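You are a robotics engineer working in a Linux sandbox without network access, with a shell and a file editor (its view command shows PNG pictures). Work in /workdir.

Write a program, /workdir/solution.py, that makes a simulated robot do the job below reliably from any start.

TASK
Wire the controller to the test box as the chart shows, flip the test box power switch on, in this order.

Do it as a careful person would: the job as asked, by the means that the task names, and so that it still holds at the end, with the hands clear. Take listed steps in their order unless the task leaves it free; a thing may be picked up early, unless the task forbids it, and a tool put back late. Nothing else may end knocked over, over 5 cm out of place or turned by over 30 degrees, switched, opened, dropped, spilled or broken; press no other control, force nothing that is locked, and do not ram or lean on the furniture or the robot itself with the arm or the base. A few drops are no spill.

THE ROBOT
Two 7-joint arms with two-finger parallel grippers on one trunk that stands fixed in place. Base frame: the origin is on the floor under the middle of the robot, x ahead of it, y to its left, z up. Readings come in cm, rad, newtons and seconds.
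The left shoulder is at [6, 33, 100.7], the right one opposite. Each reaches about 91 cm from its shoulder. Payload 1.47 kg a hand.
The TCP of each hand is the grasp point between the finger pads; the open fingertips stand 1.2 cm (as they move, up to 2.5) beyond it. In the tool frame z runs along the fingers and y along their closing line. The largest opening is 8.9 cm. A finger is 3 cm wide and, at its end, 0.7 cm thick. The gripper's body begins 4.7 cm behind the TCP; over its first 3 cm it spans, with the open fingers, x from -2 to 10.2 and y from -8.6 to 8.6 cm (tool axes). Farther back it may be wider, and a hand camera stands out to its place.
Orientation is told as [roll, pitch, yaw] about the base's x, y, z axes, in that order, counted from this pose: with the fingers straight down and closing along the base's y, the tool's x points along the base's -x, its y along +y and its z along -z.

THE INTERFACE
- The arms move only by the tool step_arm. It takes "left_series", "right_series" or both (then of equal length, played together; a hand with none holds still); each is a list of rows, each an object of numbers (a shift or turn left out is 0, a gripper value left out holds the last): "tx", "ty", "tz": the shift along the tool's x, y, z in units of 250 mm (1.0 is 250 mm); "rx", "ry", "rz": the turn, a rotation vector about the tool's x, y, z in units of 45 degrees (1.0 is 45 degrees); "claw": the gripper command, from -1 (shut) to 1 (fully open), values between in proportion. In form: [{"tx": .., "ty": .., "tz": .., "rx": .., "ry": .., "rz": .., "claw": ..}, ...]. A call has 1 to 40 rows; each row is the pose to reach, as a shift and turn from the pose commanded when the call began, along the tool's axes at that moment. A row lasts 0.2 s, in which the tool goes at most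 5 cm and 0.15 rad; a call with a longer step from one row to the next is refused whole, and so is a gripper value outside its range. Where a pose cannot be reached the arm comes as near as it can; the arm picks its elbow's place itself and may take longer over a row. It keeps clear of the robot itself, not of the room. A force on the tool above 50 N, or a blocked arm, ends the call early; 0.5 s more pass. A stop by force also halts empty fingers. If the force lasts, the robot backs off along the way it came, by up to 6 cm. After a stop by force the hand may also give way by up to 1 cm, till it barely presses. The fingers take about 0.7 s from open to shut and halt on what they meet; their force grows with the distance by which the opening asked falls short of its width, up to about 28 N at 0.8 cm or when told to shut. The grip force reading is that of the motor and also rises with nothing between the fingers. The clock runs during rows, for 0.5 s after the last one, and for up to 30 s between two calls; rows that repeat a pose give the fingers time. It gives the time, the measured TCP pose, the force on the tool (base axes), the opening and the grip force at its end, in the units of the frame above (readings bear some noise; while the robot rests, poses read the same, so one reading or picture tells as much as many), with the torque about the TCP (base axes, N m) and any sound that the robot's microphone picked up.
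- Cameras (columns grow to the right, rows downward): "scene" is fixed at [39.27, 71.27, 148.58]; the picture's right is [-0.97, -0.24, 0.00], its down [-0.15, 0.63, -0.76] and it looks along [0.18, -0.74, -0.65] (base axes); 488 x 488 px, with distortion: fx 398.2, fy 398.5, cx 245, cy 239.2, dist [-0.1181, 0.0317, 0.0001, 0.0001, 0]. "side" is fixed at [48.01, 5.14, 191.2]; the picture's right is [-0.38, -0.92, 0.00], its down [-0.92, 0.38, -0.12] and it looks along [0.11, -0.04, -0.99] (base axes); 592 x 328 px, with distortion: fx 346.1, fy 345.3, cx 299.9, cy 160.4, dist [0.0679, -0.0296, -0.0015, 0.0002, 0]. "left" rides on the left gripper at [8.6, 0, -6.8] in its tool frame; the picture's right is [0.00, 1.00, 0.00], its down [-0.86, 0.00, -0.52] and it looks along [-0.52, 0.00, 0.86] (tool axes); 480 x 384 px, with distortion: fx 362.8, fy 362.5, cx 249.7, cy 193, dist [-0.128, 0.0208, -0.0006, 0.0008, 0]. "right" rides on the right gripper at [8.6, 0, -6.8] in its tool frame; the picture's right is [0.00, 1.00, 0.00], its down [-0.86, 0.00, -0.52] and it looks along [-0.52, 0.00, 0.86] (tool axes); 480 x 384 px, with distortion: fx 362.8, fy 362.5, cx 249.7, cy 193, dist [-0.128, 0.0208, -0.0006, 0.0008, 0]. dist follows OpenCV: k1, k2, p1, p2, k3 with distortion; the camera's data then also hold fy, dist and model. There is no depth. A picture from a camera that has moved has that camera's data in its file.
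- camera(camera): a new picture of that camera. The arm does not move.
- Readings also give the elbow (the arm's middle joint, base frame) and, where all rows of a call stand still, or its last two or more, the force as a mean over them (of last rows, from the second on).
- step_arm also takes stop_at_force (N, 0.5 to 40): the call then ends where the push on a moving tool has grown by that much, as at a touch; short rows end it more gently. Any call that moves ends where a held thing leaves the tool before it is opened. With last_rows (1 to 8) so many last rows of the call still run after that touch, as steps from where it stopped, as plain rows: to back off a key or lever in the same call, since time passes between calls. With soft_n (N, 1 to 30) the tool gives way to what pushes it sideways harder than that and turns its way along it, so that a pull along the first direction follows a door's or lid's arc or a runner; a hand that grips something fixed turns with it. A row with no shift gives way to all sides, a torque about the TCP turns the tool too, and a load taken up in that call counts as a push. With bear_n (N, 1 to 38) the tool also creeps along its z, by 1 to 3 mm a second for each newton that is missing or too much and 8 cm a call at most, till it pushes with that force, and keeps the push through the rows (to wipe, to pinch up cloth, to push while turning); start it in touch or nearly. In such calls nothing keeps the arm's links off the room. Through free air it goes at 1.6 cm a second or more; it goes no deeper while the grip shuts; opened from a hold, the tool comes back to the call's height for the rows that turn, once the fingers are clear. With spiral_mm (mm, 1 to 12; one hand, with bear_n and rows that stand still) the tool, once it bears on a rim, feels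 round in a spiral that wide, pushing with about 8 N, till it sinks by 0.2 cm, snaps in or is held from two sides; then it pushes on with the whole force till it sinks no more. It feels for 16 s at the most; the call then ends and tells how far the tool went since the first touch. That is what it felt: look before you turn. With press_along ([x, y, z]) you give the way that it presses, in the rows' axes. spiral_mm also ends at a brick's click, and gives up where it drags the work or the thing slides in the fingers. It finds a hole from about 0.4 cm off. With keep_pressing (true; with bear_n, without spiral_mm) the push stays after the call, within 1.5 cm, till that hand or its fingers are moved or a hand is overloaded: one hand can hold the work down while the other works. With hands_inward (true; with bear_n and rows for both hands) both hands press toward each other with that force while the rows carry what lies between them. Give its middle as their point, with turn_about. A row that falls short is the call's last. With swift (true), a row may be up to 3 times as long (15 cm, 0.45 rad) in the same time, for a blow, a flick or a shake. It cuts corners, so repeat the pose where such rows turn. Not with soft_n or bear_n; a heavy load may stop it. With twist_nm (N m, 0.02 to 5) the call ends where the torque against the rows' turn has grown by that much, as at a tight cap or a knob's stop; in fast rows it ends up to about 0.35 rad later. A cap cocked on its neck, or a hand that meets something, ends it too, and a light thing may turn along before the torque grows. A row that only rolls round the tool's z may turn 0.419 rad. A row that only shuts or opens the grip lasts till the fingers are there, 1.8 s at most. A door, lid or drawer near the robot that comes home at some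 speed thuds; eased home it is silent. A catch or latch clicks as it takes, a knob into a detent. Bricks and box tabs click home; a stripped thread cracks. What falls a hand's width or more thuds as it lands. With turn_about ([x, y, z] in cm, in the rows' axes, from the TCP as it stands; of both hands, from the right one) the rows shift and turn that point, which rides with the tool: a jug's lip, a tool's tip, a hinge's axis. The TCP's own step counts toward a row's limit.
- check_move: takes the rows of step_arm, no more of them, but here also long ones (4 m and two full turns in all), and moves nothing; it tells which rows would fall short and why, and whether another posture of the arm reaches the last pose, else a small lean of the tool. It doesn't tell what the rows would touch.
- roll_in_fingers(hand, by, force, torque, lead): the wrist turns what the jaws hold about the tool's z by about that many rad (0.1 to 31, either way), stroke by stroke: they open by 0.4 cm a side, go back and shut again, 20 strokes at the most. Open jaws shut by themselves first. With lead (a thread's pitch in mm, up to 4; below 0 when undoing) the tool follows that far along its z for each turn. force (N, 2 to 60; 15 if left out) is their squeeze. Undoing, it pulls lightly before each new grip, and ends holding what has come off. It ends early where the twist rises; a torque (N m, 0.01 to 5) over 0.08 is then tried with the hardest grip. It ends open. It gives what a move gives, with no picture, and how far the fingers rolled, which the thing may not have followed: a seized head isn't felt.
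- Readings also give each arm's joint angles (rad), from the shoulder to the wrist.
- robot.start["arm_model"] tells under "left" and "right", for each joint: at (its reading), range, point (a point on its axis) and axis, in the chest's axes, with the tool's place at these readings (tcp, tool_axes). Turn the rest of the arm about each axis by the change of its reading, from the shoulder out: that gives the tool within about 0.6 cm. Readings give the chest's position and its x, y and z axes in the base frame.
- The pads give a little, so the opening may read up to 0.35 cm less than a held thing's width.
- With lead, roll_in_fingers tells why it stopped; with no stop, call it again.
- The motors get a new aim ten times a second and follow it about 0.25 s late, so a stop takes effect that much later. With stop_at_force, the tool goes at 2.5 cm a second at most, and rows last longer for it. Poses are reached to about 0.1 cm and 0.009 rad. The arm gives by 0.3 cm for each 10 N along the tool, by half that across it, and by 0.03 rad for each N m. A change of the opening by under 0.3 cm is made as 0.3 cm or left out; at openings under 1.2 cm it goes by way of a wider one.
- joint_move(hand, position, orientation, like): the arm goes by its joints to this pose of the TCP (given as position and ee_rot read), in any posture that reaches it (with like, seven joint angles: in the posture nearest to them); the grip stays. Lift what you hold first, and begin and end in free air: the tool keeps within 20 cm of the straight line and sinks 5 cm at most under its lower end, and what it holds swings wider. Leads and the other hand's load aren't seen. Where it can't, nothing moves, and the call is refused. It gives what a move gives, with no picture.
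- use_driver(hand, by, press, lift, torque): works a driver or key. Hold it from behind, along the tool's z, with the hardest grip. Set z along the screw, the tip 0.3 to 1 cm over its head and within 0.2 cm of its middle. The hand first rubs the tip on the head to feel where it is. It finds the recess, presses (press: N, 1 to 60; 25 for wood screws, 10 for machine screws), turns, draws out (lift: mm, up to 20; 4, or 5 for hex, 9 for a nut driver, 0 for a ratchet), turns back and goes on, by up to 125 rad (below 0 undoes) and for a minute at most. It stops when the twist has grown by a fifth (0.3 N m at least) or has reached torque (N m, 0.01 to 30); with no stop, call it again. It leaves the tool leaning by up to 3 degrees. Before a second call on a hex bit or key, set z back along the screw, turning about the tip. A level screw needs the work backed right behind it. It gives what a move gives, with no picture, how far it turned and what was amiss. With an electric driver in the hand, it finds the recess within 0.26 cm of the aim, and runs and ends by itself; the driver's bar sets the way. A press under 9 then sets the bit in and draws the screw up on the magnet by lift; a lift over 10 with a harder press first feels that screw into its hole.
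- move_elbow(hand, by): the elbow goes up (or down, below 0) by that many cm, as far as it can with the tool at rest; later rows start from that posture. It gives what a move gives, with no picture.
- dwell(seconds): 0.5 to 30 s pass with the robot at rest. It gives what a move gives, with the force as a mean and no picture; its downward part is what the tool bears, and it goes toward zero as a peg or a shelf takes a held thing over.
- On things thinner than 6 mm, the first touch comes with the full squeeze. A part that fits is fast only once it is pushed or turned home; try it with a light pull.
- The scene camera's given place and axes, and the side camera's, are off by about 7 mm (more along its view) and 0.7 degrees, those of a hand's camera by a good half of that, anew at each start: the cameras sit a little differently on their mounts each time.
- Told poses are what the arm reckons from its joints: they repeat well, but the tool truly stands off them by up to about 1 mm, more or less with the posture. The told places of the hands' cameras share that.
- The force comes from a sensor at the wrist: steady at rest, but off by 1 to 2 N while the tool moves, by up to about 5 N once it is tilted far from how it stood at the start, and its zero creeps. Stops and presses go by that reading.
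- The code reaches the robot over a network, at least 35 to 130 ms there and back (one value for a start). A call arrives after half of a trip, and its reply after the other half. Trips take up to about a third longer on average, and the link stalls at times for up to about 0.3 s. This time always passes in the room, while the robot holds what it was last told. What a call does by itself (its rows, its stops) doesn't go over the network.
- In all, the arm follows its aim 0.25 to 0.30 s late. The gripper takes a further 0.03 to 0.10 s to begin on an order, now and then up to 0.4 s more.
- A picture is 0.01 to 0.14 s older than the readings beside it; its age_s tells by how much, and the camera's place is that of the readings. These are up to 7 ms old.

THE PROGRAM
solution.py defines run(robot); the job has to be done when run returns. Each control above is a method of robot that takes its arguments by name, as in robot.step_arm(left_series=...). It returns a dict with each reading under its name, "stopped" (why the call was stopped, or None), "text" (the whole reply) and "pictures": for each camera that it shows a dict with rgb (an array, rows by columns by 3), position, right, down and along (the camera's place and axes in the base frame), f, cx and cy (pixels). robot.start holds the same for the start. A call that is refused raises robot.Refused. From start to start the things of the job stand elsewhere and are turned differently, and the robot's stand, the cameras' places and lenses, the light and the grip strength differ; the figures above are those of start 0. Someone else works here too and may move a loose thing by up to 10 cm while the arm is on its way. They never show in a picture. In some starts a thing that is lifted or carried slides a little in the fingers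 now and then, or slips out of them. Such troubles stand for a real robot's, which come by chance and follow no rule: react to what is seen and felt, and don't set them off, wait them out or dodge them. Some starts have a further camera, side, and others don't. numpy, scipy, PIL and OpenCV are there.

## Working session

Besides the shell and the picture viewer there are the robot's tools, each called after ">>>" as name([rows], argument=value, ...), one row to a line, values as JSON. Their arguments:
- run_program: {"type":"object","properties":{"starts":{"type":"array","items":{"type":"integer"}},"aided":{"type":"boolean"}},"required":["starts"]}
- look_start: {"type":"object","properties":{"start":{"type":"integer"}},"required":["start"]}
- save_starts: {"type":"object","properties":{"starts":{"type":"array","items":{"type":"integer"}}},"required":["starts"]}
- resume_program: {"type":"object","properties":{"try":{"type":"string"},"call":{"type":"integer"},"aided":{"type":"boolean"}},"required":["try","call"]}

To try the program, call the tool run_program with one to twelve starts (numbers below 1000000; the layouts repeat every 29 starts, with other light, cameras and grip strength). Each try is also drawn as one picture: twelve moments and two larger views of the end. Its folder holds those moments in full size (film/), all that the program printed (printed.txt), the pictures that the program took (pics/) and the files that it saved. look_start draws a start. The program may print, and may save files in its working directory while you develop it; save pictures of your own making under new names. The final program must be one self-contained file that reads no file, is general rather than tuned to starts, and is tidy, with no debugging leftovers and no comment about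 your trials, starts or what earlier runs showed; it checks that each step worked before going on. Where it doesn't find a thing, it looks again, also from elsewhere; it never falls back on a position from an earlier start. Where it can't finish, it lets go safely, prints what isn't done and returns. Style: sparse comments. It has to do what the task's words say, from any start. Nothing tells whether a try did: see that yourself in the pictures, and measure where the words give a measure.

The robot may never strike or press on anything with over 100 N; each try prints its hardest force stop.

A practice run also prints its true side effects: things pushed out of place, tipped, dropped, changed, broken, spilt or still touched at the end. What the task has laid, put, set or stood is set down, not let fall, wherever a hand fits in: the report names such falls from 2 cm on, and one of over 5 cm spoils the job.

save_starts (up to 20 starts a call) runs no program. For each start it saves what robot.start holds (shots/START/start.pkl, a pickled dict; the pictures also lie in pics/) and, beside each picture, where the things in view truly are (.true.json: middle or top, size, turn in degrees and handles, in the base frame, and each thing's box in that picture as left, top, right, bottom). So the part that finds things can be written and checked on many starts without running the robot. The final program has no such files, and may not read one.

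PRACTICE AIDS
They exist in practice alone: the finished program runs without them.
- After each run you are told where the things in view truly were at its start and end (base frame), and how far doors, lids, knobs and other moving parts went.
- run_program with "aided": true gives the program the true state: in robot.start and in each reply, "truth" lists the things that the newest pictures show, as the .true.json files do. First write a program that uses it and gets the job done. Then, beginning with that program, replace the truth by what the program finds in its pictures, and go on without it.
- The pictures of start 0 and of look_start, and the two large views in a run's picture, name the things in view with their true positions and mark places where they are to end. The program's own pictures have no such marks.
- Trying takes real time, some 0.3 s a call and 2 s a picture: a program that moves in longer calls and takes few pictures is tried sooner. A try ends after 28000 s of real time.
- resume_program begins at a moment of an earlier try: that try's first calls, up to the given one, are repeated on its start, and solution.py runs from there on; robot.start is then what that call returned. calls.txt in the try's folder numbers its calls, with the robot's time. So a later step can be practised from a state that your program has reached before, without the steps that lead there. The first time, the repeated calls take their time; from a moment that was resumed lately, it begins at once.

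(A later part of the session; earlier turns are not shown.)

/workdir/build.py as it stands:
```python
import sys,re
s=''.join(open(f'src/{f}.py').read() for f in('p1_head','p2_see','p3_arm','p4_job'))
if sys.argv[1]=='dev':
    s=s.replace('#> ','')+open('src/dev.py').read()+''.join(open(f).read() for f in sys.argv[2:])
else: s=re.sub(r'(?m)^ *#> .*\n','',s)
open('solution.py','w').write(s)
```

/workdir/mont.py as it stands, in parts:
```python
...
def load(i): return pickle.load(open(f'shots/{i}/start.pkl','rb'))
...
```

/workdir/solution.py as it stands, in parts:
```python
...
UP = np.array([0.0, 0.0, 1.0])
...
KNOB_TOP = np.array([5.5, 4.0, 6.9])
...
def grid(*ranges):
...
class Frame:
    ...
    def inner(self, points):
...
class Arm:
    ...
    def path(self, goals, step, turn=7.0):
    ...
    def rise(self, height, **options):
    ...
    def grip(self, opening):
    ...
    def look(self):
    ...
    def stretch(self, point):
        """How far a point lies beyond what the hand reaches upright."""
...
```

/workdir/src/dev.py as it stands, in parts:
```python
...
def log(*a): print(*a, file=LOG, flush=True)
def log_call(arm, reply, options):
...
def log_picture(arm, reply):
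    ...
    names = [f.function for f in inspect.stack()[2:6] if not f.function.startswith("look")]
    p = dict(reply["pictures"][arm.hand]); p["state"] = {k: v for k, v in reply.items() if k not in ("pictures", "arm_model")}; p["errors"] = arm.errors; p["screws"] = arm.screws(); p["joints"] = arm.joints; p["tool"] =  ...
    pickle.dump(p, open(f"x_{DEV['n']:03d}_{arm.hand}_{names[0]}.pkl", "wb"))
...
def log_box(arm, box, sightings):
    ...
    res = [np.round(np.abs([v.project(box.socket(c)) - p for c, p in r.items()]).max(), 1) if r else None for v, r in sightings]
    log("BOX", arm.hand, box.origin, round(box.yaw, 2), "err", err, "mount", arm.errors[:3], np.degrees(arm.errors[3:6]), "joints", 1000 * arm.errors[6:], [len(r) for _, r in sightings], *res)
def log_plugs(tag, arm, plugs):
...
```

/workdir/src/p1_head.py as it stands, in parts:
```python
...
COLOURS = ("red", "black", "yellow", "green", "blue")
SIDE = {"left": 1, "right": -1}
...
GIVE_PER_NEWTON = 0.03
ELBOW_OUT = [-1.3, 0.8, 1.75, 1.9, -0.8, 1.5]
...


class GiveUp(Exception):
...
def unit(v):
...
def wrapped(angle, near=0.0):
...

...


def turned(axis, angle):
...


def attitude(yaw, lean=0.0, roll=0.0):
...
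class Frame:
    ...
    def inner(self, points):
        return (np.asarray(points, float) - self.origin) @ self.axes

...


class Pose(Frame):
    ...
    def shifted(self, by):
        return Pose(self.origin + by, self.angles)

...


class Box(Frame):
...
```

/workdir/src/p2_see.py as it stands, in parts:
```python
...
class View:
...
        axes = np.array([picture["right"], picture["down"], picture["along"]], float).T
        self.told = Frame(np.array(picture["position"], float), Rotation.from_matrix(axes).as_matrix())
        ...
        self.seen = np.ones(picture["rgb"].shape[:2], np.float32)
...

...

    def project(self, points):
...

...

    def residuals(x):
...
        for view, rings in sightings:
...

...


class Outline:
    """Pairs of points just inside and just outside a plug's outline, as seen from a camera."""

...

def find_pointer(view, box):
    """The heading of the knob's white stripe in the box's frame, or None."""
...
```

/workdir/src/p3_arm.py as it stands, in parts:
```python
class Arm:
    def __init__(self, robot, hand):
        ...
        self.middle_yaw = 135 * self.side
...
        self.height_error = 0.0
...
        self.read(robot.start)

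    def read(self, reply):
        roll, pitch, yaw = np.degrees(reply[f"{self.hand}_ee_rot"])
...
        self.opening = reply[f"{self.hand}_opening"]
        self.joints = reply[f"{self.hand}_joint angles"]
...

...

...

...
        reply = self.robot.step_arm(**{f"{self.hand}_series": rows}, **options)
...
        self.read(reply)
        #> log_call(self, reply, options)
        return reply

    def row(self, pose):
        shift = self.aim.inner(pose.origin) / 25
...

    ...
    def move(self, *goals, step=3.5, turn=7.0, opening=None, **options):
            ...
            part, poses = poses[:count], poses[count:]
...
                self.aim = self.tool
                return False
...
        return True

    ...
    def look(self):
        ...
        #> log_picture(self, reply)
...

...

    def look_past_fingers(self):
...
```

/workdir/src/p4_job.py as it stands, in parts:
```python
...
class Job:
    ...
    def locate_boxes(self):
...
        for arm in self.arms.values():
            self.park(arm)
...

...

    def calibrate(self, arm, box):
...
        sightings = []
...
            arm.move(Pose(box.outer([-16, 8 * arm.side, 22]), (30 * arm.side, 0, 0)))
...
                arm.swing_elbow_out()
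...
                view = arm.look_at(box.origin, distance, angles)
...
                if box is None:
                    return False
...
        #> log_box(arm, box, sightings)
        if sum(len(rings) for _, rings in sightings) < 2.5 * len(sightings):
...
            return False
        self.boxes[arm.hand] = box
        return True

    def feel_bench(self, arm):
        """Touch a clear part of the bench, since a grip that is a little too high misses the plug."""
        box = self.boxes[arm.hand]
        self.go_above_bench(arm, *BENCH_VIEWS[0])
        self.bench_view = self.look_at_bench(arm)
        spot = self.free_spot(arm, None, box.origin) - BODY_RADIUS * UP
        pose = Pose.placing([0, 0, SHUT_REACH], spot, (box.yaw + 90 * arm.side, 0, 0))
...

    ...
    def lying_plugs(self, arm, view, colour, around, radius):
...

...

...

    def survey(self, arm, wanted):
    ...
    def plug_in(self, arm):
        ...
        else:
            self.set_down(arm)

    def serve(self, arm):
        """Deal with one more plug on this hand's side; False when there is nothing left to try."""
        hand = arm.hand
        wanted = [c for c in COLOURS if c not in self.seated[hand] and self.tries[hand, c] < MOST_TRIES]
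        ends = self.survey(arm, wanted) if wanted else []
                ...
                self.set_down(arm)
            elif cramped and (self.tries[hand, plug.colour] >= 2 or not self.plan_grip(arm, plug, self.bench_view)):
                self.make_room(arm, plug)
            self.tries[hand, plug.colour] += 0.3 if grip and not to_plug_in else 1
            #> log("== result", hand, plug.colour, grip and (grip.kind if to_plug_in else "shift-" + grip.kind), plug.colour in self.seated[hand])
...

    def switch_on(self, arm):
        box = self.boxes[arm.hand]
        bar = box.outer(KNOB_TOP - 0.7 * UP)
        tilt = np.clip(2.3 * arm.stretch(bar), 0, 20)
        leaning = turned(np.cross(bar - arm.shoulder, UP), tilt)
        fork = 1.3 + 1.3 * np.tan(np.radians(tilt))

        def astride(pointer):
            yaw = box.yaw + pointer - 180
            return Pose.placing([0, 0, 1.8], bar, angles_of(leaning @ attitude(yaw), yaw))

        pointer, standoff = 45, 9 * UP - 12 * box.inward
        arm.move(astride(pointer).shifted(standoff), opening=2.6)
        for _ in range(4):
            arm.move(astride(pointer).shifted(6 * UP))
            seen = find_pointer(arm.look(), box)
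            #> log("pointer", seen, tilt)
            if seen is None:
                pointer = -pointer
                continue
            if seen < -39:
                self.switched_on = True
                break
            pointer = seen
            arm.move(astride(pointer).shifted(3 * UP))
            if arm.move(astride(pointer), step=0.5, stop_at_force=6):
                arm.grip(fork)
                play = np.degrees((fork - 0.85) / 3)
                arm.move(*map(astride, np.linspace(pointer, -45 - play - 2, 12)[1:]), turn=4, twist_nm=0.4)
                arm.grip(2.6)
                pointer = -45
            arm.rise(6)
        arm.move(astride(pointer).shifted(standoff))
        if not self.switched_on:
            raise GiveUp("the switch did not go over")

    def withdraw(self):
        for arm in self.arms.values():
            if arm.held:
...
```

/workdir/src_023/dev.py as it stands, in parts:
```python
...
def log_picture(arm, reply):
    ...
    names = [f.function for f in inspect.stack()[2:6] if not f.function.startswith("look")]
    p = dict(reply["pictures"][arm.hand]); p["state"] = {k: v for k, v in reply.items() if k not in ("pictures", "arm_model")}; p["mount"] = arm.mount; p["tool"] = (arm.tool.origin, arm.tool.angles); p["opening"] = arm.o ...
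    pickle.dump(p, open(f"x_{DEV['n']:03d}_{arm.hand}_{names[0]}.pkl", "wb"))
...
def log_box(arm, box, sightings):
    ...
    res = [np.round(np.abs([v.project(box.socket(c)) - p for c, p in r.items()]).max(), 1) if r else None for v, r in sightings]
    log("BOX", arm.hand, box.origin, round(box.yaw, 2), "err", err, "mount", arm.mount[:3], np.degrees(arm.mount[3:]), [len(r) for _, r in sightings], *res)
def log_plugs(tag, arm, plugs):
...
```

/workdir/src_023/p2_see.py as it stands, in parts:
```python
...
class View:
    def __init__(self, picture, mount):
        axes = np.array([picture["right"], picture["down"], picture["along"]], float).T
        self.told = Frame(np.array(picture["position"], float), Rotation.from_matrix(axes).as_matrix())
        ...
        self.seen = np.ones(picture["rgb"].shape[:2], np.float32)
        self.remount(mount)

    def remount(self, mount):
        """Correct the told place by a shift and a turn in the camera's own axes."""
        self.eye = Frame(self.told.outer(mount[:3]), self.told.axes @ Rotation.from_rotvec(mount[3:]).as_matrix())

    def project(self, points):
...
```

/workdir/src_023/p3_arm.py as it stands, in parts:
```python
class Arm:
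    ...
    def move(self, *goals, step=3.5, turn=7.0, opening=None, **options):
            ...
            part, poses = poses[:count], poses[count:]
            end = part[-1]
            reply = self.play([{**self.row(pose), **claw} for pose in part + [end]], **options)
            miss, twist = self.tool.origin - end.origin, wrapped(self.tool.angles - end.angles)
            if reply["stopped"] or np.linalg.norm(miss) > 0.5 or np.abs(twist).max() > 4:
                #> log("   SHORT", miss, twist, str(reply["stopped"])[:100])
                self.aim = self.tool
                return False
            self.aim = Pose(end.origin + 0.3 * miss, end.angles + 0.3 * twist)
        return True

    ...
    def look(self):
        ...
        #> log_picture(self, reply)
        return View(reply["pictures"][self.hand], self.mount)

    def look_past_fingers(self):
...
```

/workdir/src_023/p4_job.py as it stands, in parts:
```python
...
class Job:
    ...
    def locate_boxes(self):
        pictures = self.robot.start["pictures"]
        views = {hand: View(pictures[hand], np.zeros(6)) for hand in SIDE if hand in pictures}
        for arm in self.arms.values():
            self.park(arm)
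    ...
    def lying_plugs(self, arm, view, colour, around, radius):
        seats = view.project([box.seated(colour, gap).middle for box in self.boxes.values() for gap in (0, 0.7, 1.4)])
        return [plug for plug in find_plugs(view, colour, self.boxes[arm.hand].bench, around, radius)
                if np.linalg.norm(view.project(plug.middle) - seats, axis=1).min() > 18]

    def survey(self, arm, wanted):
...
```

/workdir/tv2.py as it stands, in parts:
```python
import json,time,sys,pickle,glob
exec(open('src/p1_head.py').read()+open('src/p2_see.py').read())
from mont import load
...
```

```bash
cd /workdir && cp -r src src_023 && python3 - <<'E'
def sub(f,a,b):
    s=open(f).read(); assert s.count(a)==1,(f,a,s.count(a)); open(f,'w').write(s.replace(a,b))
H,S,A,J,D='src/p1_head.py','src/p2_see.py','src/p3_arm.py','src/p4_job.py','src/dev.py'
sub(H,'''ELBOW_OUT = [-1.3, 0.8, 1.75, 1.9, -0.8, 1.5]
''','''ELBOW_OUT = [-1.3, 0.8, 1.75, 1.9, -0.8, 1.5]
# Likely size of the errors in the camera's place (cm), its turn (rad) and the joints' zeros (rad).
ERROR_SPREAD = np.array([0.35, 0.35, 0.45] + [0.008] * 3 + [0.003] * 7)
''')
sub(H,'''        return (np.asarray(points, float) - self.origin) @ self.axes

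''','''        return (np.asarray(points, float) - self.origin) @ self.axes

    def displaced(self, twist):
        """Moved by a small turn about the base's origin and a small shift."""
        turn, shift = twist[:3], twist[3:]
        return Frame(self.origin + np.cross(turn, self.origin) + shift, rotation(turn) @ self.axes)

''')
sub(H,'''def turned(axis, angle):
    return Rotation.from_rotvec(unit(axis) * np.radians(angle)).as_matrix()
''','''def rotation(vector):
    return Rotation.from_rotvec(vector).as_matrix()


def turned(axis, angle):
    return rotation(unit(axis) * np.radians(angle))
''')
sub(H,'''        return Pose(self.origin + by, self.angles)
''','''        return Pose(self.origin + by, self.angles)

    def displaced(self, twist):
        frame = super().displaced(twist)
        return Pose(frame.origin, angles_of(frame.axes, self.angles[0]))
''')
sub(S,'''    def __init__(self, picture, mount):
''','''    def __init__(self, picture, screws, errors):
''')
sub(S,'''        self.remount(mount)

    def remount(self, mount):
        """Correct the told place by a shift and a turn in the camera's own axes."""
        self.eye = Frame(self.told.outer(mount[:3]), self.told.axes @ Rotation.from_rotvec(mount[3:]).as_matrix())
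''','''        self.screws = screws
        self.correct(errors)

    def correct(self, errors):
        mount = self.told.displaced(errors[6:] @ self.screws)
        self.eye = Frame(mount.outer(errors[:3]), mount.axes @ rotation(errors[3:6]))
''')
s=open(S).read()
i=s.index('def adjust(');j=s.index('class Outline')
s=s[:i]+'''def adjust(sightings, box, errors):
    """Fit the box's place and the errors of camera and joints to all rings seen so far."""

    def residuals(x):
        trial, misfit = Box(box.hand, x[:3], x[3]), [x[4:] / ERROR_SPREAD]
        for view, rings in sightings:
            view.correct(x[4:])
            sockets = np.reshape([trial.socket(colour) for colour in rings], (-1, 3))
            misfit.append((view.project(sockets) - np.reshape(list(rings.values()), (-1, 2))).ravel() / 0.2)
        return np.concatenate(misfit)

    fit = least_squares(residuals, np.r_[box.origin, box.yaw, errors], loss="soft_l1", f_scale=2.0,
                        x_scale=np.r_[1, 1, 1, 1, ERROR_SPREAD])
    return Box(box.hand, fit.x[:3], fit.x[3]), fit.x[4:]


'''+s[j:]
open(S,'w').write(s)
s=open(A).read()
i=s.index('        self.shoulder =');j=s.index('    def row(')
s=s[:i]+'''        self.model = robot.start["arm_model"][hand]
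        self.chest = Frame(np.array(robot.start["chest position"]), np.array(robot.start["chest axes"]).T)
        self.shoulder = self.chest.outer(self.model["point"][0])
        self.errors, self.twist = np.zeros_like(ERROR_SPREAD), np.zeros(6)
        self.height_error = 0.0
        self.aim = self.held = None
        self.read(robot.start)

    def read(self, reply):
        roll, pitch, yaw = np.degrees(reply[f"{self.hand}_ee_rot"])
        self.told = Pose(reply[f"{self.hand}_position"], (wrapped(yaw, self.middle_yaw), -pitch, roll))
        self.opening = reply[f"{self.hand}_opening"]
        self.joints = reply[f"{self.hand}_joint angles"]
        self.correct(self.errors)

    def screws(self):
        """For each joint, the twist that a radian of it gives the hand in the present posture."""
        link, screws = self.chest, []
        for angle, at, axis, point in zip(self.joints, self.model["at"], self.model["axis"], self.model["point"]):
            axis, point = link.axes @ axis, link.outer(point)
            screws.append(np.r_[axis, np.cross(point, axis)])
            turn = rotation(axis * (angle - at))
            link = Frame(point + turn @ (link.origin - point), turn @ link.axes)
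        return np.array(screws)

    def correct(self, errors):
        """Allow for the joints' zero errors in the measured pose and in the commanded one."""
        twist = errors[6:] @ self.screws()
        self.tool = self.told.displaced(twist)
        self.aim = self.aim.displaced(twist - self.twist) if self.aim else self.tool
        self.errors, self.twist = errors, twist

    def play(self, rows, end=None, **options):
        reply = self.robot.step_arm(**{f"{self.hand}_series": rows}, **options)
        self.aim = end or self.aim
        self.read(reply)
        #> log_call(self, reply, options)
        return reply

'''+s[j:]
open(A,'w').write(s)
sub(A,'''            end = part[-1]
            reply = self.play([{**self.row(pose), **claw} for pose in part + [end]], **options)
            miss, twist = self.tool.origin - end.origin, wrapped(self.tool.angles - end.angles)
            if reply["stopped"] or np.linalg.norm(miss) > 0.5 or np.abs(twist).max() > 4:
                #> log("   SHORT", miss, twist, str(reply["stopped"])[:100])
                self.aim = self.tool
                return False
            self.aim = Pose(end.origin + 0.3 * miss, end.angles + 0.3 * twist)
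''','''            reply = self.play([{**self.row(pose), **claw} for pose in part + part[-1:]], part[-1], **options)
            miss, skew = self.tool.origin - self.aim.origin, wrapped(self.tool.angles - self.aim.angles)
            if reply["stopped"] or np.linalg.norm(miss) > 0.5 or np.abs(skew).max() > 4:
                #> log("   SHORT", miss, skew, str(reply["stopped"])[:100])
                self.aim = self.tool
                return False
            self.aim = Pose(self.aim.origin + 0.3 * miss, self.aim.angles + 0.3 * skew)
''')
sub(A,'''        return View(reply["pictures"][self.hand], self.mount)
''','''        return self.view(reply)

    def view(self, reply):
        return View(reply["pictures"][self.hand], self.screws(), self.errors)
''')
sub(J,'''        pictures = self.robot.start["pictures"]
        views = {hand: View(pictures[hand], np.zeros(6)) for hand in SIDE if hand in pictures}
''','''        start = self.robot.start
        views = {hand: arm.view(start) for hand, arm in self.arms.items() if hand in start["pictures"]}
''')
s=open(J).read()
i=s.index('    def calibrate(');j=s.index('    def feel_bench(')
s=s[:i]+'''    def calibrate(self, arm, box):
        """Sight the box from several sides, elbow in and out, to fix its place and the arm's errors."""
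        sightings = []
        for viewpoints in (BOX_VIEWS[:3], BOX_VIEWS):
            arm.move(Pose(box.outer([-16, 8 * arm.side, 22]), (30 * arm.side, 0, 0)))
            if sightings:
                arm.swing_elbow_out()
            for distance, angles in viewpoints:
                view = arm.look_at(box.origin, distance, angles)
                box = box if sightings else find_box(view, arm.hand)
                if box is None:
                    return False
                sightings.append((view, measure_rings(view, box, 1.2)))
                box, errors = adjust(sightings, box, arm.errors)
                arm.correct(errors)
        #> log_box(arm, box, sightings)
        if sum(len(rings) for _, rings in sightings) < 2.5 * len(sightings):
            arm.correct(np.zeros_like(errors))
            return False
        self.boxes[arm.hand] = box
        return True

'''+s[j:]
open(J,'w').write(s)
sub(J,'''        seats = view.project([box.seated(colour, gap).middle for box in self.boxes.values() for gap in (0, 0.7, 1.4)])
        return [plug for plug in find_plugs(view, colour, self.boxes[arm.hand].bench, around, radius)
                if np.linalg.norm(view.project(plug.middle) - seats, axis=1).min() > 18]
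''','''        seats = [box.seated(colour, gap) for box in self.boxes.values() for gap in (0, 0.7, 1.4)]

        def is_seated(plug):
            return any(np.linalg.norm(view.project(plug.middle) - view.project(seat.middle)) < 18
                       and abs(plug.axis @ seat.axis) > 0.9 for seat in seats)

        return [p for p in find_plugs(view, colour, self.boxes[arm.hand].bench, around, radius) if not is_seated(p)]
''')
sub(D,'p["mount"] = arm.mount;','p["errors"] = arm.errors; p["screws"] = arm.screws(); p["joints"] = arm.joints;')
sub(D,'"mount", arm.mount[:3], np.degrees(arm.mount[3:]),','"mount", arm.errors[:3], np.degrees(arm.errors[3:6]), "joints", 1000 * arm.errors[6:],')
E
python3 ev.py 023_start88 1 2>/dev/null | head -3; grep -n "PLUG survey.*red\|== \|make" runs/023_start88/log.txt | head -70
```

```text
75:  PLUG survey left red [58.4  36.37] 94 1.1 err [-0.12  0.12 -0.07] (-176.0, 90)
80:== chosen left blue []
101:== result left blue plug True
109:== chosen right yellow []
129:== result right yellow plug True
133:  PLUG survey left red [58.31 36.37] 94 1.11 err [-0.21  0.12 -0.07] (-176.0, 90)
137:== chosen left green []
158:== result left green plug True
166:== chosen right green ['green']
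186:== result right green shift-pinch False
190:  PLUG survey left red [58.35 36.3 ] 94 1.11 err [-0.17  0.15 -0.07] (-176.0, 90)
193:== chosen left yellow []
213:== result left yellow plug True
220:== chosen right blue []
240:== result right blue plug True
244:  PLUG survey left red [58.34 36.26] 94 1.11 err [-0.18  0.11 -0.07] (-176.0, 90)
246:== chosen left black []
267:== result left black plug True
273:== chosen right black []
294:== result right black plug True
298:  PLUG survey left red [58.36 35.97] 93 1.1 err [-0.16  0.12 -0.07] (-176.0, 90)
299:== chosen left red []
319:== result left red plug True
324:== chosen right green []
344:== result right green plug True
360:  PLUG survey right red [ 63.1  -24.73] -71 1.08 err [ 0.01 -0.07  0.05] (-161.0, 90)
362:== chosen right red ['red']
363:== unplug right black
376:== result right red None False
382:== chosen right black []
402:== result right black plug True
419:  PLUG survey right red [ 63.14 -24.78] -71 1.07 err [ 0.06 -0.11  0.05] (-161.0, 90)
420:== chosen right red ['red']
421:== unplug right black
434:== result right red None False
440:== chosen right black []
460:== result right black plug True
476:  PLUG survey right red [ 63.12 -24.8 ] -71 1.07 err [ 0.04 -0.13  0.05] (-161.0, 90)
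477:== chosen right red ['red']
478:== unplug right black
491:== result right red None False
497:== chosen right black []
517:== result right black plug True
534:  PLUG survey right red [ 63.12 -24.8 ] -71 1.07 err [ 0.03 -0.13  0.05] (-161.0, 90)
535:== chosen right red ['red']
536:== unplug right black
549:== result right red None False
555:== chosen right black []
575:== result right black plug True
582:  PLUG survey right red [ 63.12 -24.67] -71 0.93 err [ 0.04 -0.    0.05] (-161.0, 90)
584:== chosen right red ['red']
585:== unplug right black
598:== result right red None False
604:== chosen right black []
624:== result right black plug True
631:  PLUG survey right red [ 63.1  -24.68] -71 0.94 err [ 0.01 -0.02  0.05] (-161.0, 90)
634:== chosen right red ['red']
635:== unplug right black
648:== result right red None False
655:== chosen right black []
675:== result right black plug True
696:  PLUG survey right red [ 63.11 -24.75] -71 1.08 err [ 0.02 -0.08  0.05] (-161.0, 90)
697:== chosen right red ['red']
698:== unplug right black
711:== result right red None False
717:== chosen right black []
737:== result right black plug True
758:  PLUG survey right red [ 63.12 -24.73] -71 1.08 err [ 0.04 -0.06  0.05] (-161.0, 90)
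759:== chosen right red ['red']
760:== unplug right black
```

```bash
cd /workdir && python3 - <<'E'
def sub(f,a,b):
    s=open(f).read(); assert s.count(a)==1,(f,a,s.count(a)); open(f,'w').write(s.replace(a,b))
J='src/p4_job.py'
sub(J,'''    def serve(self, arm):''','''    def serve(self, arm, colours=COLOURS):''')
sub(J,'''wanted = [c for c in COLOURS if c not in self.seated[hand]''','''wanted = [c for c in colours if c not in self.seated[hand]''')
sub(J,'''            elif cramped and (self.tries[hand, plug.colour] >= 2 or not self.plan_grip(arm, plug, self.bench_view)):
                self.make_room(arm, plug)
''','')
sub(J,'''        self.go_above_bench(arm, *BENCH_VIEWS[0])
        return bool(ends)
''','''            if cramped and not grip:
                hemmed_in = self.tries[hand, plug.colour] >= 3 or not self.plan_grip(arm, plug, self.bench_view)
                if hemmed_in and self.make_room(arm, plug):
                    self.serve(arm, [plug.colour])
        self.go_above_bench(arm, *BENCH_VIEWS[0])
        return bool(ends)
''')
sub(J,'''            self.set_down(arm)

    # Switching on''','''            self.set_down(arm)
            return True
        return False

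    # Switching on''')
E
ls runs/023_start98/*switch* runs/023_start97/*switch* runs/023_start9[0-6]/*switch* | head -30; cat sh.py; grep -n -A40 "^pointer" runs/023_start98/log.txt | cut -c1-210 | head -60
```

```text
runs/023_start90/x_077_right_switch_on.pkl
runs/023_start90/x_078_right_switch_on.pkl
runs/023_start91/x_087_right_switch_on.pkl
runs/023_start91/x_088_right_switch_on.pkl
runs/023_start92/x_073_right_switch_on.pkl
runs/023_start92/x_074_right_switch_on.pkl
runs/023_start93/x_076_right_switch_on.pkl
runs/023_start93/x_077_right_switch_on.pkl
runs/023_start94/x_074_right_switch_on.pkl
runs/023_start94/x_075_right_switch_on.pkl
runs/023_start95/x_102_right_switch_on.pkl
runs/023_start95/x_103_right_switch_on.pkl
runs/023_start96/x_073_right_switch_on.pkl
runs/023_start96/x_074_right_switch_on.pkl
runs/023_start97/x_077_right_switch_on.pkl
runs/023_start97/x_078_right_switch_on.pkl
runs/023_start98/x_092_right_switch_on.pkl
runs/023_start98/x_093_right_switch_on.pkl
runs/023_start98/x_094_right_switch_on.pkl
runs/023_start98/x_095_right_switch_on.pkl
import sys,pickle,cv2,numpy as np
def sheet(ims,cols,out,sc=1):
    ims=[cv2.resize(i,None,fx=sc,fy=sc,interpolation=cv2.INTER_CUBIC) for i in ims]
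    H=max(i.shape[0] for i in ims);W=max(i.shape[1] for i in ims)
    ims=[np.pad(i,((0,H-i.shape[0]),(0,W-i.shape[1]),(0,0))) for i in ims]
    while len(ims)%cols: ims.append(ims[0]*0)
    cv2.imwrite(out,np.vstack([np.hstack(ims[k:k+cols]) for k in range(0,len(ims),cols)])[...,::-1])
if __name__=='__main__':
    cols=int(sys.argv[1]);sc=float(sys.argv[2])
    ims=[]
    for f in sys.argv[3:]:
        im=pickle.load(open(f,'rb'))['rgb'] if f.endswith('pkl') else cv2.imread(f)[...,::-1]
        if im.shape[:2]==(384,480): im=im[::-1,::-1]
        im=im.copy(); cv2.putText(im,f.split('/')[-1][:-4],(5,im.shape[0]-6),0,.5,(255,255,0),1); ims.append(im)
    sheet(ims,cols,'v/a.png',sc)
521:pointer 57.0 0.0
522-      r 735.6 [ 61.21 -16.34  89.6 ] [-124.   -0.    0.] [0.2, -0.3, -0.3] 2.56 q [-2.087, -0.637, 2.176, 1.665, 0.567, 1.147, -1.04]
523-      r 737.8 [ 61.28 -16.37  86.75] [-124.    -0.1   -0.1] [-1.4, -1.0, 3.8] 2.59 q [-2.115, -0.665, 2.224, 1.695, 0.592, 1.084, -1.056]
524-      r 739.0 [ 61.14 -16.18  86.79] [-124.3   -0.    -0.2] [-4.2, 1.2, 4.6] 1.41 q [-2.108, -0.663, 2.22, 1.696, 0.592, 1.087, -1.047]
525-      r 740.6 [ 61.26 -16.24  86.77] [-135.7   -0.3   -0.1] [-0.7, 2.1, 0.1] 1.31 q [-2.082, -0.688, 2.178, 1.696, 0.63, 1.096, -0.873] stopped in row 5 (right hand): the held thing left the tool; the comma
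526-   SHORT [0.01 0.1  0.19] [100.72  -0.29  -0.11] stopped in row 5 (right hand): the held thing left the tool; the commanded pose is now the measured 
527-      r 741.6 [ 61.37 -16.45  86.76] [-135.7   -0.3   -0.1] [0.4, -0.7, -0.4] 2.64 q [-2.087, -0.689, 2.178, 1.693, 0.632, 1.098, -0.878]
528-      r 743.4 [ 61.27 -16.44  92.77] [-135.6   -0.3   -0.1] [0.1, -0.3, -0.4] 2.64 q [-2.056, -0.625, 2.107, 1.621, 0.569, 1.223, -0.84]
529-      r 746.9 [ 61.27 -16.49  92.53] [-225.8   -0.     0.1] [0.5, -0.4, -0.5] 2.64 q [-1.941, -0.82, 1.855, 1.595, 0.803, 1.347, 0.607]
530-   pic 93 switch_on
531:pointer None 0.0
532-      r 750.4 [ 61.28 -16.4   92.59] [-135.9   -0.1    0.4] [0.2, -0.5, -0.4] 2.64 q [-2.046, -0.634, 2.096, 1.623, 0.572, 1.218, -0.836]
533-   pic 94 switch_on
534:pointer 57.0 0.0
535-      r 751.8 [ 61.23 -16.39  89.61] [-124.1    0.2    0.2] [0.1, -0.4, -0.4] 2.64 q [-2.087, -0.637, 2.176, 1.665, 0.562, 1.143, -1.037]
536-      r 754.0 [ 61.27 -16.37  86.78] [-124.1   -0.     0.1] [-1.1, -0.3, 3.4] 2.64 q [-2.1, -0.675, 2.203, 1.695, 0.604, 1.089, -1.061]
537-      r 755.6 [ 61.08 -16.19  86.78] [-124.4   -0.1   -0.3] [-5.0, 1.8, 4.8] 1.41 q [-2.098, -0.674, 2.203, 1.696, 0.609, 1.093, -1.056]
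538-      r 757.4 [ 61.15 -16.24  86.76] [-137.1   -0.3   -0.4] [-0.4, -0.2, 0.2] 1.28 q [-2.07, -0.698, 2.157, 1.696, 0.651, 1.107, -0.86] stopped in row 5 (right hand): the held thing left the tool; the comma
539-   SHORT [-0.1   0.1   0.18] [99.35 -0.29 -0.4 ] stopped in row 5 (right hand): the held thing left the tool; the commanded pose is now the measured 
540-      r 758.4 [ 61.14 -16.24  86.75] [-137.2   -0.3   -0.3] [0.1, -0.4, -0.5] 2.56 q [-2.07, -0.698, 2.157, 1.696, 0.651, 1.107, -0.859]
541-      r 760.2 [ 61.16 -16.3   92.8 ] [-137.1   -0.3   -0.3] [0.1, -0.2, -0.4] 2.56 q [-2.042, -0.635, 2.087, 1.62, 0.588, 1.234, -0.822]
542-      r 763.6 [ 61.26 -16.36  92.55] [-225.9   -0.2    0.2] [0.3, -0.2, -0.5] 2.56 q [-1.934, -0.834, 1.841, 1.592, 0.813, 1.356, 0.607]
543-   pic 95 switch_on
544:pointer None 0.0
545-      r 767.2 [ 49.28 -16.13  95.53] [-136.    -0.1   -0.1] [0.1, -0.5, -0.9] 2.56 q [-1.237, -0.278, 1.513, 2.072, 0.312, 1.105, -0.637]
546-      l 770.4 [ 40.04  42.08 104.05] [30.   0.1  0.1] [0.8, -1.0, 0.6] 8.88 q [-1.742, 1.248, 2.246, 2.15, -0.901, 1.899, -1.981]
547-      r 774.5 [ 40.03 -41.98 103.98] [-29.9   0.1   0.2] [0.1, -0.1, -0.5] 2.56 q [-0.668, -0.464, 0.332, 2.25, 0.154, 1.335, -3.026]
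```

```bash
cd /workdir && python3 sh.py 3 1 runs/023_start98/x_092* runs/023_start98/x_093* runs/023_start97/x_077* runs/023_start97/x_078* runs/023_start95/x_102* runs/023_start95/x_103*
```

```text
(no output)
```

View /workdir/v/a.png

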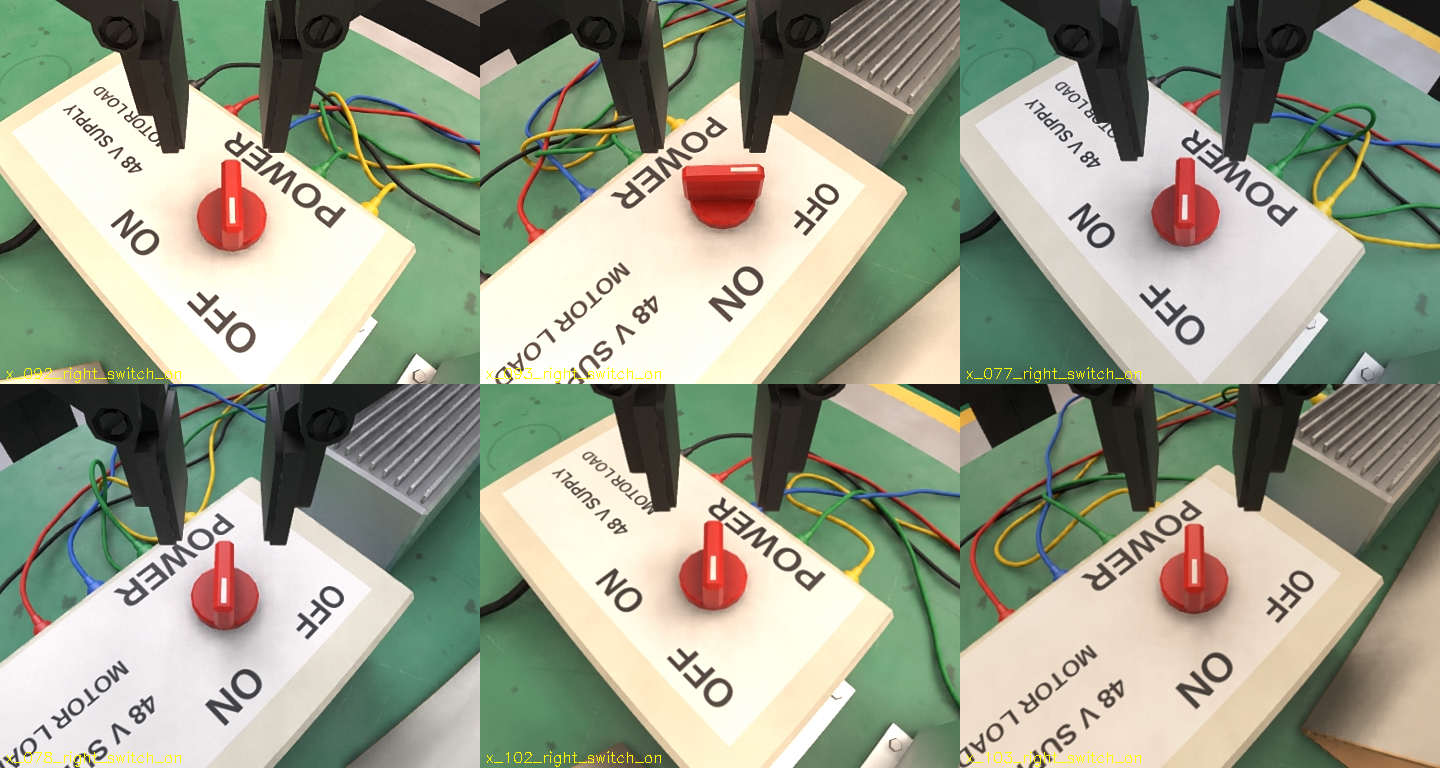

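```bash
cd /workdir && python3 - <<'E'
S,J='src/p2_see.py','src/p4_job.py'
s=open(S).read()
i=s.index('def find_pointer(')
s=s[:i]+'''def find_knob(view, box):
    """The top of the knob and the heading of its white stripe in the box's frame, or None."""
    trials = grid(np.radians(np.arange(-90, 91, 2)), np.arange(-0.8, 0.81, 0.1), np.arange(-0.8, 0.81, 0.06))
    along = np.c_[np.cos(trials[:, 0]), np.sin(trials[:, 0]), np.zeros(len(trials))]
    across = np.cross(UP, along)
    tops = KNOB_TOP + trials[:, 1:2] * along + trials[:, 2:] * across
    stripe = tops + np.multiply.outer(np.linspace(0.42, 1.58, 9), along)
    left, middle, right = (view.sample("red", box.outer(stripe + a * across)) for a in (-0.27, 0, 0.27))
    scores = (np.minimum(left, right) - middle).mean(0)
    if scores.max() < 0.35:
        return None
    best = scores > scores.max() - 0.03
    return box.outer(tops[best].mean(0)), float(np.degrees(trials[best, 0].mean()))
'''
open(S,'w').write(s)
E
python3 build.py dev && cat > tk.py <<'E'
import os,sys,glob,pickle,re,time
os.chdir('tmp'); sys.path.insert(0,'..')
from solution import *
os.chdir('..')
for d in sorted(glob.glob('runs/02[23]_start*')):
    L=open(d+'/log.txt').read()
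    m=re.search(r'BOX right \[(.*?)\] (\S+)',L)
    box=Box('right',[float(x) for x in m[1].split()],float(m[2]))
    out=[]
    for f in sorted(glob.glob(d+'/x_*switch_on.pkl')):
        p=pickle.load(open(f,'rb'))
        v=View(p,np.zeros((7,6)),np.r_[p['mount'],np.zeros(7)])
        t=time.time();r=find_knob(v,box)
        out.append(r and f"{(box.inner(r[0])-KNOB_TOP)[:2]} {r[1]:.0f}")
    print(d[5:],*out,round(time.time()-t,2),sep=' | ')
E
python3 tk.py
```

```text
022_start37 | [-0.24 -0.32] 46 | [-0.24  0.26] -45 | 0.1
022_start44 | [-0.22 -0.28] 44 | [-0.22  0.2 ] -45 | 0.11
022_start66 | [-0.21 -0.31] 44 | [-0.25  0.31] -45 | 0.12
022_start73 | [-0.17 -0.25] 45 | [-0.22  0.2 ] -45 | 0.11
022_start75 | [-0.26 -0.3 ] 45 | [-0.32  0.25] -45 | 0.11
022_start84 | [-0.16 -0.12] 46 | [-0.19  0.43] -45 | 0.1
023_start87 | [-0.21 -0.07] 45 | [-0.17  0.38] -45 | 0.11
023_start88 | 0.11
023_start89 | [-0.17 -0.25] 46 | [-0.18  0.17] -45 | 0.11
023_start90 | [-0.2  -0.22] 45 | [-0.18  0.24] -45 | 0.1
023_start91 | [-0.22 -0.34] 45 | [-0.18  0.24] -46 | 0.11
023_start92 | [-0.22 -0.34] 45 | [-0.31  0.24] -44 | 0.1
023_start93 | [-0.24 -0.27] 45 | [-0.26  0.23] -45 | 0.11
023_start94 | [-0.2  -0.22] 45 | [-0.15  0.2 ] -45 | 0.11
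023_start95 | [-0.23 -0.33] 44 | [-0.25  0.16] -45 | 0.11
023_start96 | [-0.06 -0.22] 45 | [-0.07  0.21] -44 | 0.12
023_start97 | [-0.26 -0.34] 44 | [-0.3   0.26] -46 | 0.11
023_start98 | [-0.06  0.7 ] 45 | [0.09 1.08] 43 | [-0.06  0.67] 46 | [0.09 1.06] 44 | 0.12
```

```bash
cd /workdir && sed -i 's/^KNOB_TOP = .*/KNOB_TOP = np.array([5.5, 4.0, 7.45])/' src/p1_head.py && python3 build.py dev && python3 tk.py && for d in runs/02[23]_start*; do echo $d $(grep "BOX right" $d/log.txt | cut -c11-33) $(grep -m1 -A4 "^pointer" $d/log.txt | sed -n 3p | cut -c15-90); done
```

```text
022_start37 | [-0.02 -0.05] 44 | [ 0. -0.] -45 | 0.12
022_start44 | [ 0.02 -0.08] 46 | [-0.02 -0.03] -44 | 0.12
022_start66 | [ 0.04 -0.09] 44 | [-0.05  0.09] -45 | 0.12
022_start73 | [ 0.01 -0.05] 45 | [ 0. -0.] -45 | 0.11
022_start75 | [-0.06 -0.08] 44 | [-0.1   0.03] -45 | 0.11
022_start84 | [0.06 0.08] 46 | [0.02 0.16] -44 | 0.12
023_start87 | [-0.   0.1] 45 | [0.04 0.14] -45 | 0.12
023_start88 | 0.13
023_start89 | [ 0.05 -0.04] 45 | [ 0.03 -0.06] -46 | 0.12
023_start90 | [0.03 0.02] 45 | [0.04 0.03] -45 | 0.13
023_start91 | [ 0.01 -0.15] 46 | [0.01 0.01] -45 | 0.12
023_start92 | [-0.02 -0.12] 44 | [-0.06  0.01] -45 | 0.11
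023_start93 | [-0.03 -0.04] 45 | [-0.02 -0.02] -45 | 0.13
023_start94 | [ 0.04 -0.03] 46 | [ 0.08 -0.07] -45 | 0.13
023_start95 | [-0.02 -0.12] 44 | [ 0.03 -0.11] -45 | 0.13
023_start96 | [ 0.06 -0.05] 46 | [ 0.1  -0.05] -44 | 0.12
023_start97 | [-0.05 -0.15] 46 | [-0.1   0.04] -44 | 0.11
023_start98 | [0.16 0.89] 45 | [0.39 0.74] 45 | [0.12 0.87] 45 | [0.4  0.73] 46 | 0.12
runs/022_start37 [ 65.99 -20.06 78.45] [ 71.52 -15.99 86.39] [-135.1 -0. 0. ] [0.7, 0.3, -0.6] 2.56 q [-0.19
runs/022_start44 [ 66.02 -14.92 78.47] [ 71.53 -10.9 86.47] [-135.9 -0. 0. ] [-0.9, -0.2, -0.4] 2.56 q [-0.
runs/022_start66 [ 65.98 -20.1 78.36] [ 71.46 -16.11 86.46] [-137.1 -0. -0.2] [-0.7, 0.0, 1.5] 2.56 q [-0.17
runs/022_start73 [ 66.05 -15.17 78.5 ] [ 71.6 -11.18 86.61] [-136.2 -0.1 0. ] [-0.2, -0.1, -0.2] 2.55 q [-0.
runs/022_start75 [ 66.02 -19.97 78.49] [ 71.52 -15.96 86.47] [-134.5 -0.2 0. ] [0.2, 0.4, 0.2] 2.64 q [-0.195
runs/022_start84 [ 65.82 -15.09 78.34] [ 71.36 -11.2 86.36] [-134.5 -0.1 0.1] [-0.2, 0.0, 0.2] 2.57 q [-0.05
runs/023_start87 [ 65.91 -20.02 78.43] [ 71.44 -16. 86.44] [-134.8 0.2 0. ] [-0.1, -0.3, 0.3] 2.56 q [-0.1
runs/023_start88 [ 66.02 -20.08 78.5 ]
runs/023_start89 [ 60.92 -24.93 78.43] [ 66.45 -20.93 86.47] [-136.1 -0.2 0.1] [0.4, -0.1, 0.2] 2.56 q [-0.44
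runs/023_start90 [ 55.96 -25.02 78.46] [ 61.45 -21.04 86.43] [-135.7 -0.1 0. ] [0.2, 0.2, 0.3] 2.56 q [-0.578
runs/023_start91 [ 65.97 -15. 78.47] [ 71.5 -10.98 86.51] [-135. -0.1 0.1] [0.0, -0.2, 0.0] 2.56 q [-0.04
runs/023_start92 [ 60.96 -20.01 78.51] [ 66.47 -16.02 86.51] [-136.8 -0.1 -0.1] [0.2, 0.1, -0.2] 2.56 q [-2.24
runs/023_start93 [56. -9.99 78.46] -0. [61.49 -5.99 86.47] [-136.1 -0. 0. ] [0.1, -0.4, 0.4] 2.64 q [-2.117,
runs/023_start94 [ 65.97 -20.02 78.45] [ 71.48 -16.02 86.41] [-134.7 -0.1 0.2] [0.1, -0.2, 0.0] 2.56 q [-0.19
runs/023_start95 [ 65.97 -19.99 78.43] [ 71.45 -15.97 86.41] [-136.2 -0.2 0.1] [0.2, 0.6, 0.6] 2.57 q [-0.201
runs/023_start96 [70.87 -9.89 78.44] 0.1 [75.98 -5.95 86.61] [-134. -12.4 5.9] [-0.9, 1.2, 2.4] 2.6 q [-0.007, 1
runs/023_start97 [ 66.01 -15.01 78.49] [ 71.48 -10.98 86.52] [-135.9 -0. 0.1] [-0.1, 0.1, 0.1] 2.56 q [-0.06
runs/023_start98 [ 55.69 -20.26 78.58] [ 61.28 -16.37 86.75] [-124. -0.1 -0.1] [-1.4, -1.0, 3.8] 2.59 q [-2.1
```

```bash
cd /workdir && python3 - <<'E'
J='src/p4_job.py'
s=open(J).read()
i=s.index('    def switch_on(');j=s.index('    def withdraw(')
s=s[:i]+'''    def switch_on(self, arm):
        """Turn the knob with the fingers as a loose fork, until its stripe is seen to point at ON."""
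        box = self.boxes[arm.hand]
        knob, pointer = box.outer(KNOB_TOP), OFF
        tilt = np.clip(2.3 * arm.stretch(knob), 0, 20)
        leaning = turned(np.cross(knob - arm.shoulder, UP), tilt)
        fork = 1.3 + 1.3 * np.tan(np.radians(tilt))
        play = np.degrees((fork - KNOB_WIDTH) / 3)
        standoff = 9 * UP - 12 * box.inward

        def astride(angle):
            yaw = box.yaw + angle - 180
            return Pose.placing([0, 0, 1.8], knob - 1.05 * UP, angles_of(leaning @ attitude(yaw), yaw))

        arm.move(astride(pointer).shifted(standoff), opening=2.6)
        for _ in range(6):
            arm.move(astride(pointer).shifted(6 * UP))
            seen = find_knob(arm.look(), box)
            #> log("pointer", seen and round(seen[1]), seen and box.inner(seen[0]) - KNOB_TOP, tilt)
            if seen is None:
                pointer = -pointer
                continue
            knob, pointer = seen
            if pointer < ON + 6:
                self.switched_on = True
                break
            arm.move(astride(pointer).shifted(3 * UP))
            if arm.move(astride(pointer), step=0.5, stop_at_force=6):
                arm.grip(fork)
                arm.move(*map(astride, np.linspace(pointer, ON - play - 2, 12)[1:]), turn=4, twist_nm=0.4)
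                arm.grip(2.6)
                pointer = ON
            arm.rise(6)
        arm.move(astride(pointer).shifted(standoff))
        if not self.switched_on:
            raise GiveUp("the switch did not go over")

'''+s[j:]
open(J,'w').write(s)
H='src/p1_head.py'
s=open(H).read()
s=s.replace('KNOB_TOP = np.array([5.5, 4.0, 7.45])\n','KNOB_TOP, KNOB_WIDTH = np.array([5.5, 4.0, 7.45]), 0.85\nOFF, ON = 45, -45\n')
open(H,'w').write(s)
E
python3 build.py dev only_cal.py && python3 -c "
import os,sys
os.chdir('tmp'); sys.path.insert(0,'..')
import solution,pickle,numpy as np
from solution import *
class R: pass
r=R(); r.start=pickle.load(open('../shots/3/start.pkl','rb'))
j=Job(r)
for h,a in j.arms.items():
    print(a.shoulder,a.tool.origin,a.aim.angles); print(a.screws().round(2))
    a.correct(np.r_[np.zeros(6),.005,0,0,0,0,0,0]); print(a.tool.origin,a.aim.origin,a.tool.angles)
    print(find_box(a.view(r.start),h).origin)
"
```

```text
[  6.   33.  100.7] [ 37.69  10.75 115.04] [ 0.29 -0.11 -0.11]
[[   0.      0.     -1.    -33.      6.      0.  ]
 [   0.77    0.64    0.    -64.7    77.16  -21.43]
 [   0.18   -0.21   -0.96  -10.72   23.41   -7.03]
 [   0.62    0.78   -0.06 -104.02   81.05  -18.52]
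 [  -0.78    0.62   -0.05  -87.11 -108.06   31.74]
 [   0.62    0.79   -0.   -109.81   86.57   15.35]
 [   0.      0.      1.     10.43  -37.39    0.07]]
[ 37.58  10.59 115.04] [ 37.58  10.59 115.04] [ 0.   -0.11 -0.11]
[55.67  4.45 78.41]
[  6.  -33.  100.7] [ 32.76 -21.45 120.76] [ 0.    0.11 -0.11]
[[   0.      0.      1.    -33.     -6.      0.  ]
 [  -0.94    0.35    0.    -34.98  -94.43  -28.86]
 [  -0.2    -0.53    0.82   26.27  -24.76   -9.68]
 [  -0.72    0.65    0.25  -94.2   -92.56  -30.41]
 [   0.69    0.65    0.32 -102.51   92.36   36.05]
 [  -0.68    0.73   -0.   -106.4   -99.1     1.71]
 [   0.     -0.     -1.     21.53   32.89    0.01]]
[ 32.7  -21.32 120.76] [ 32.7  -21.32 120.76] [ 0.29  0.11 -0.11]
[ 55.4  -25.02  79.02]
```

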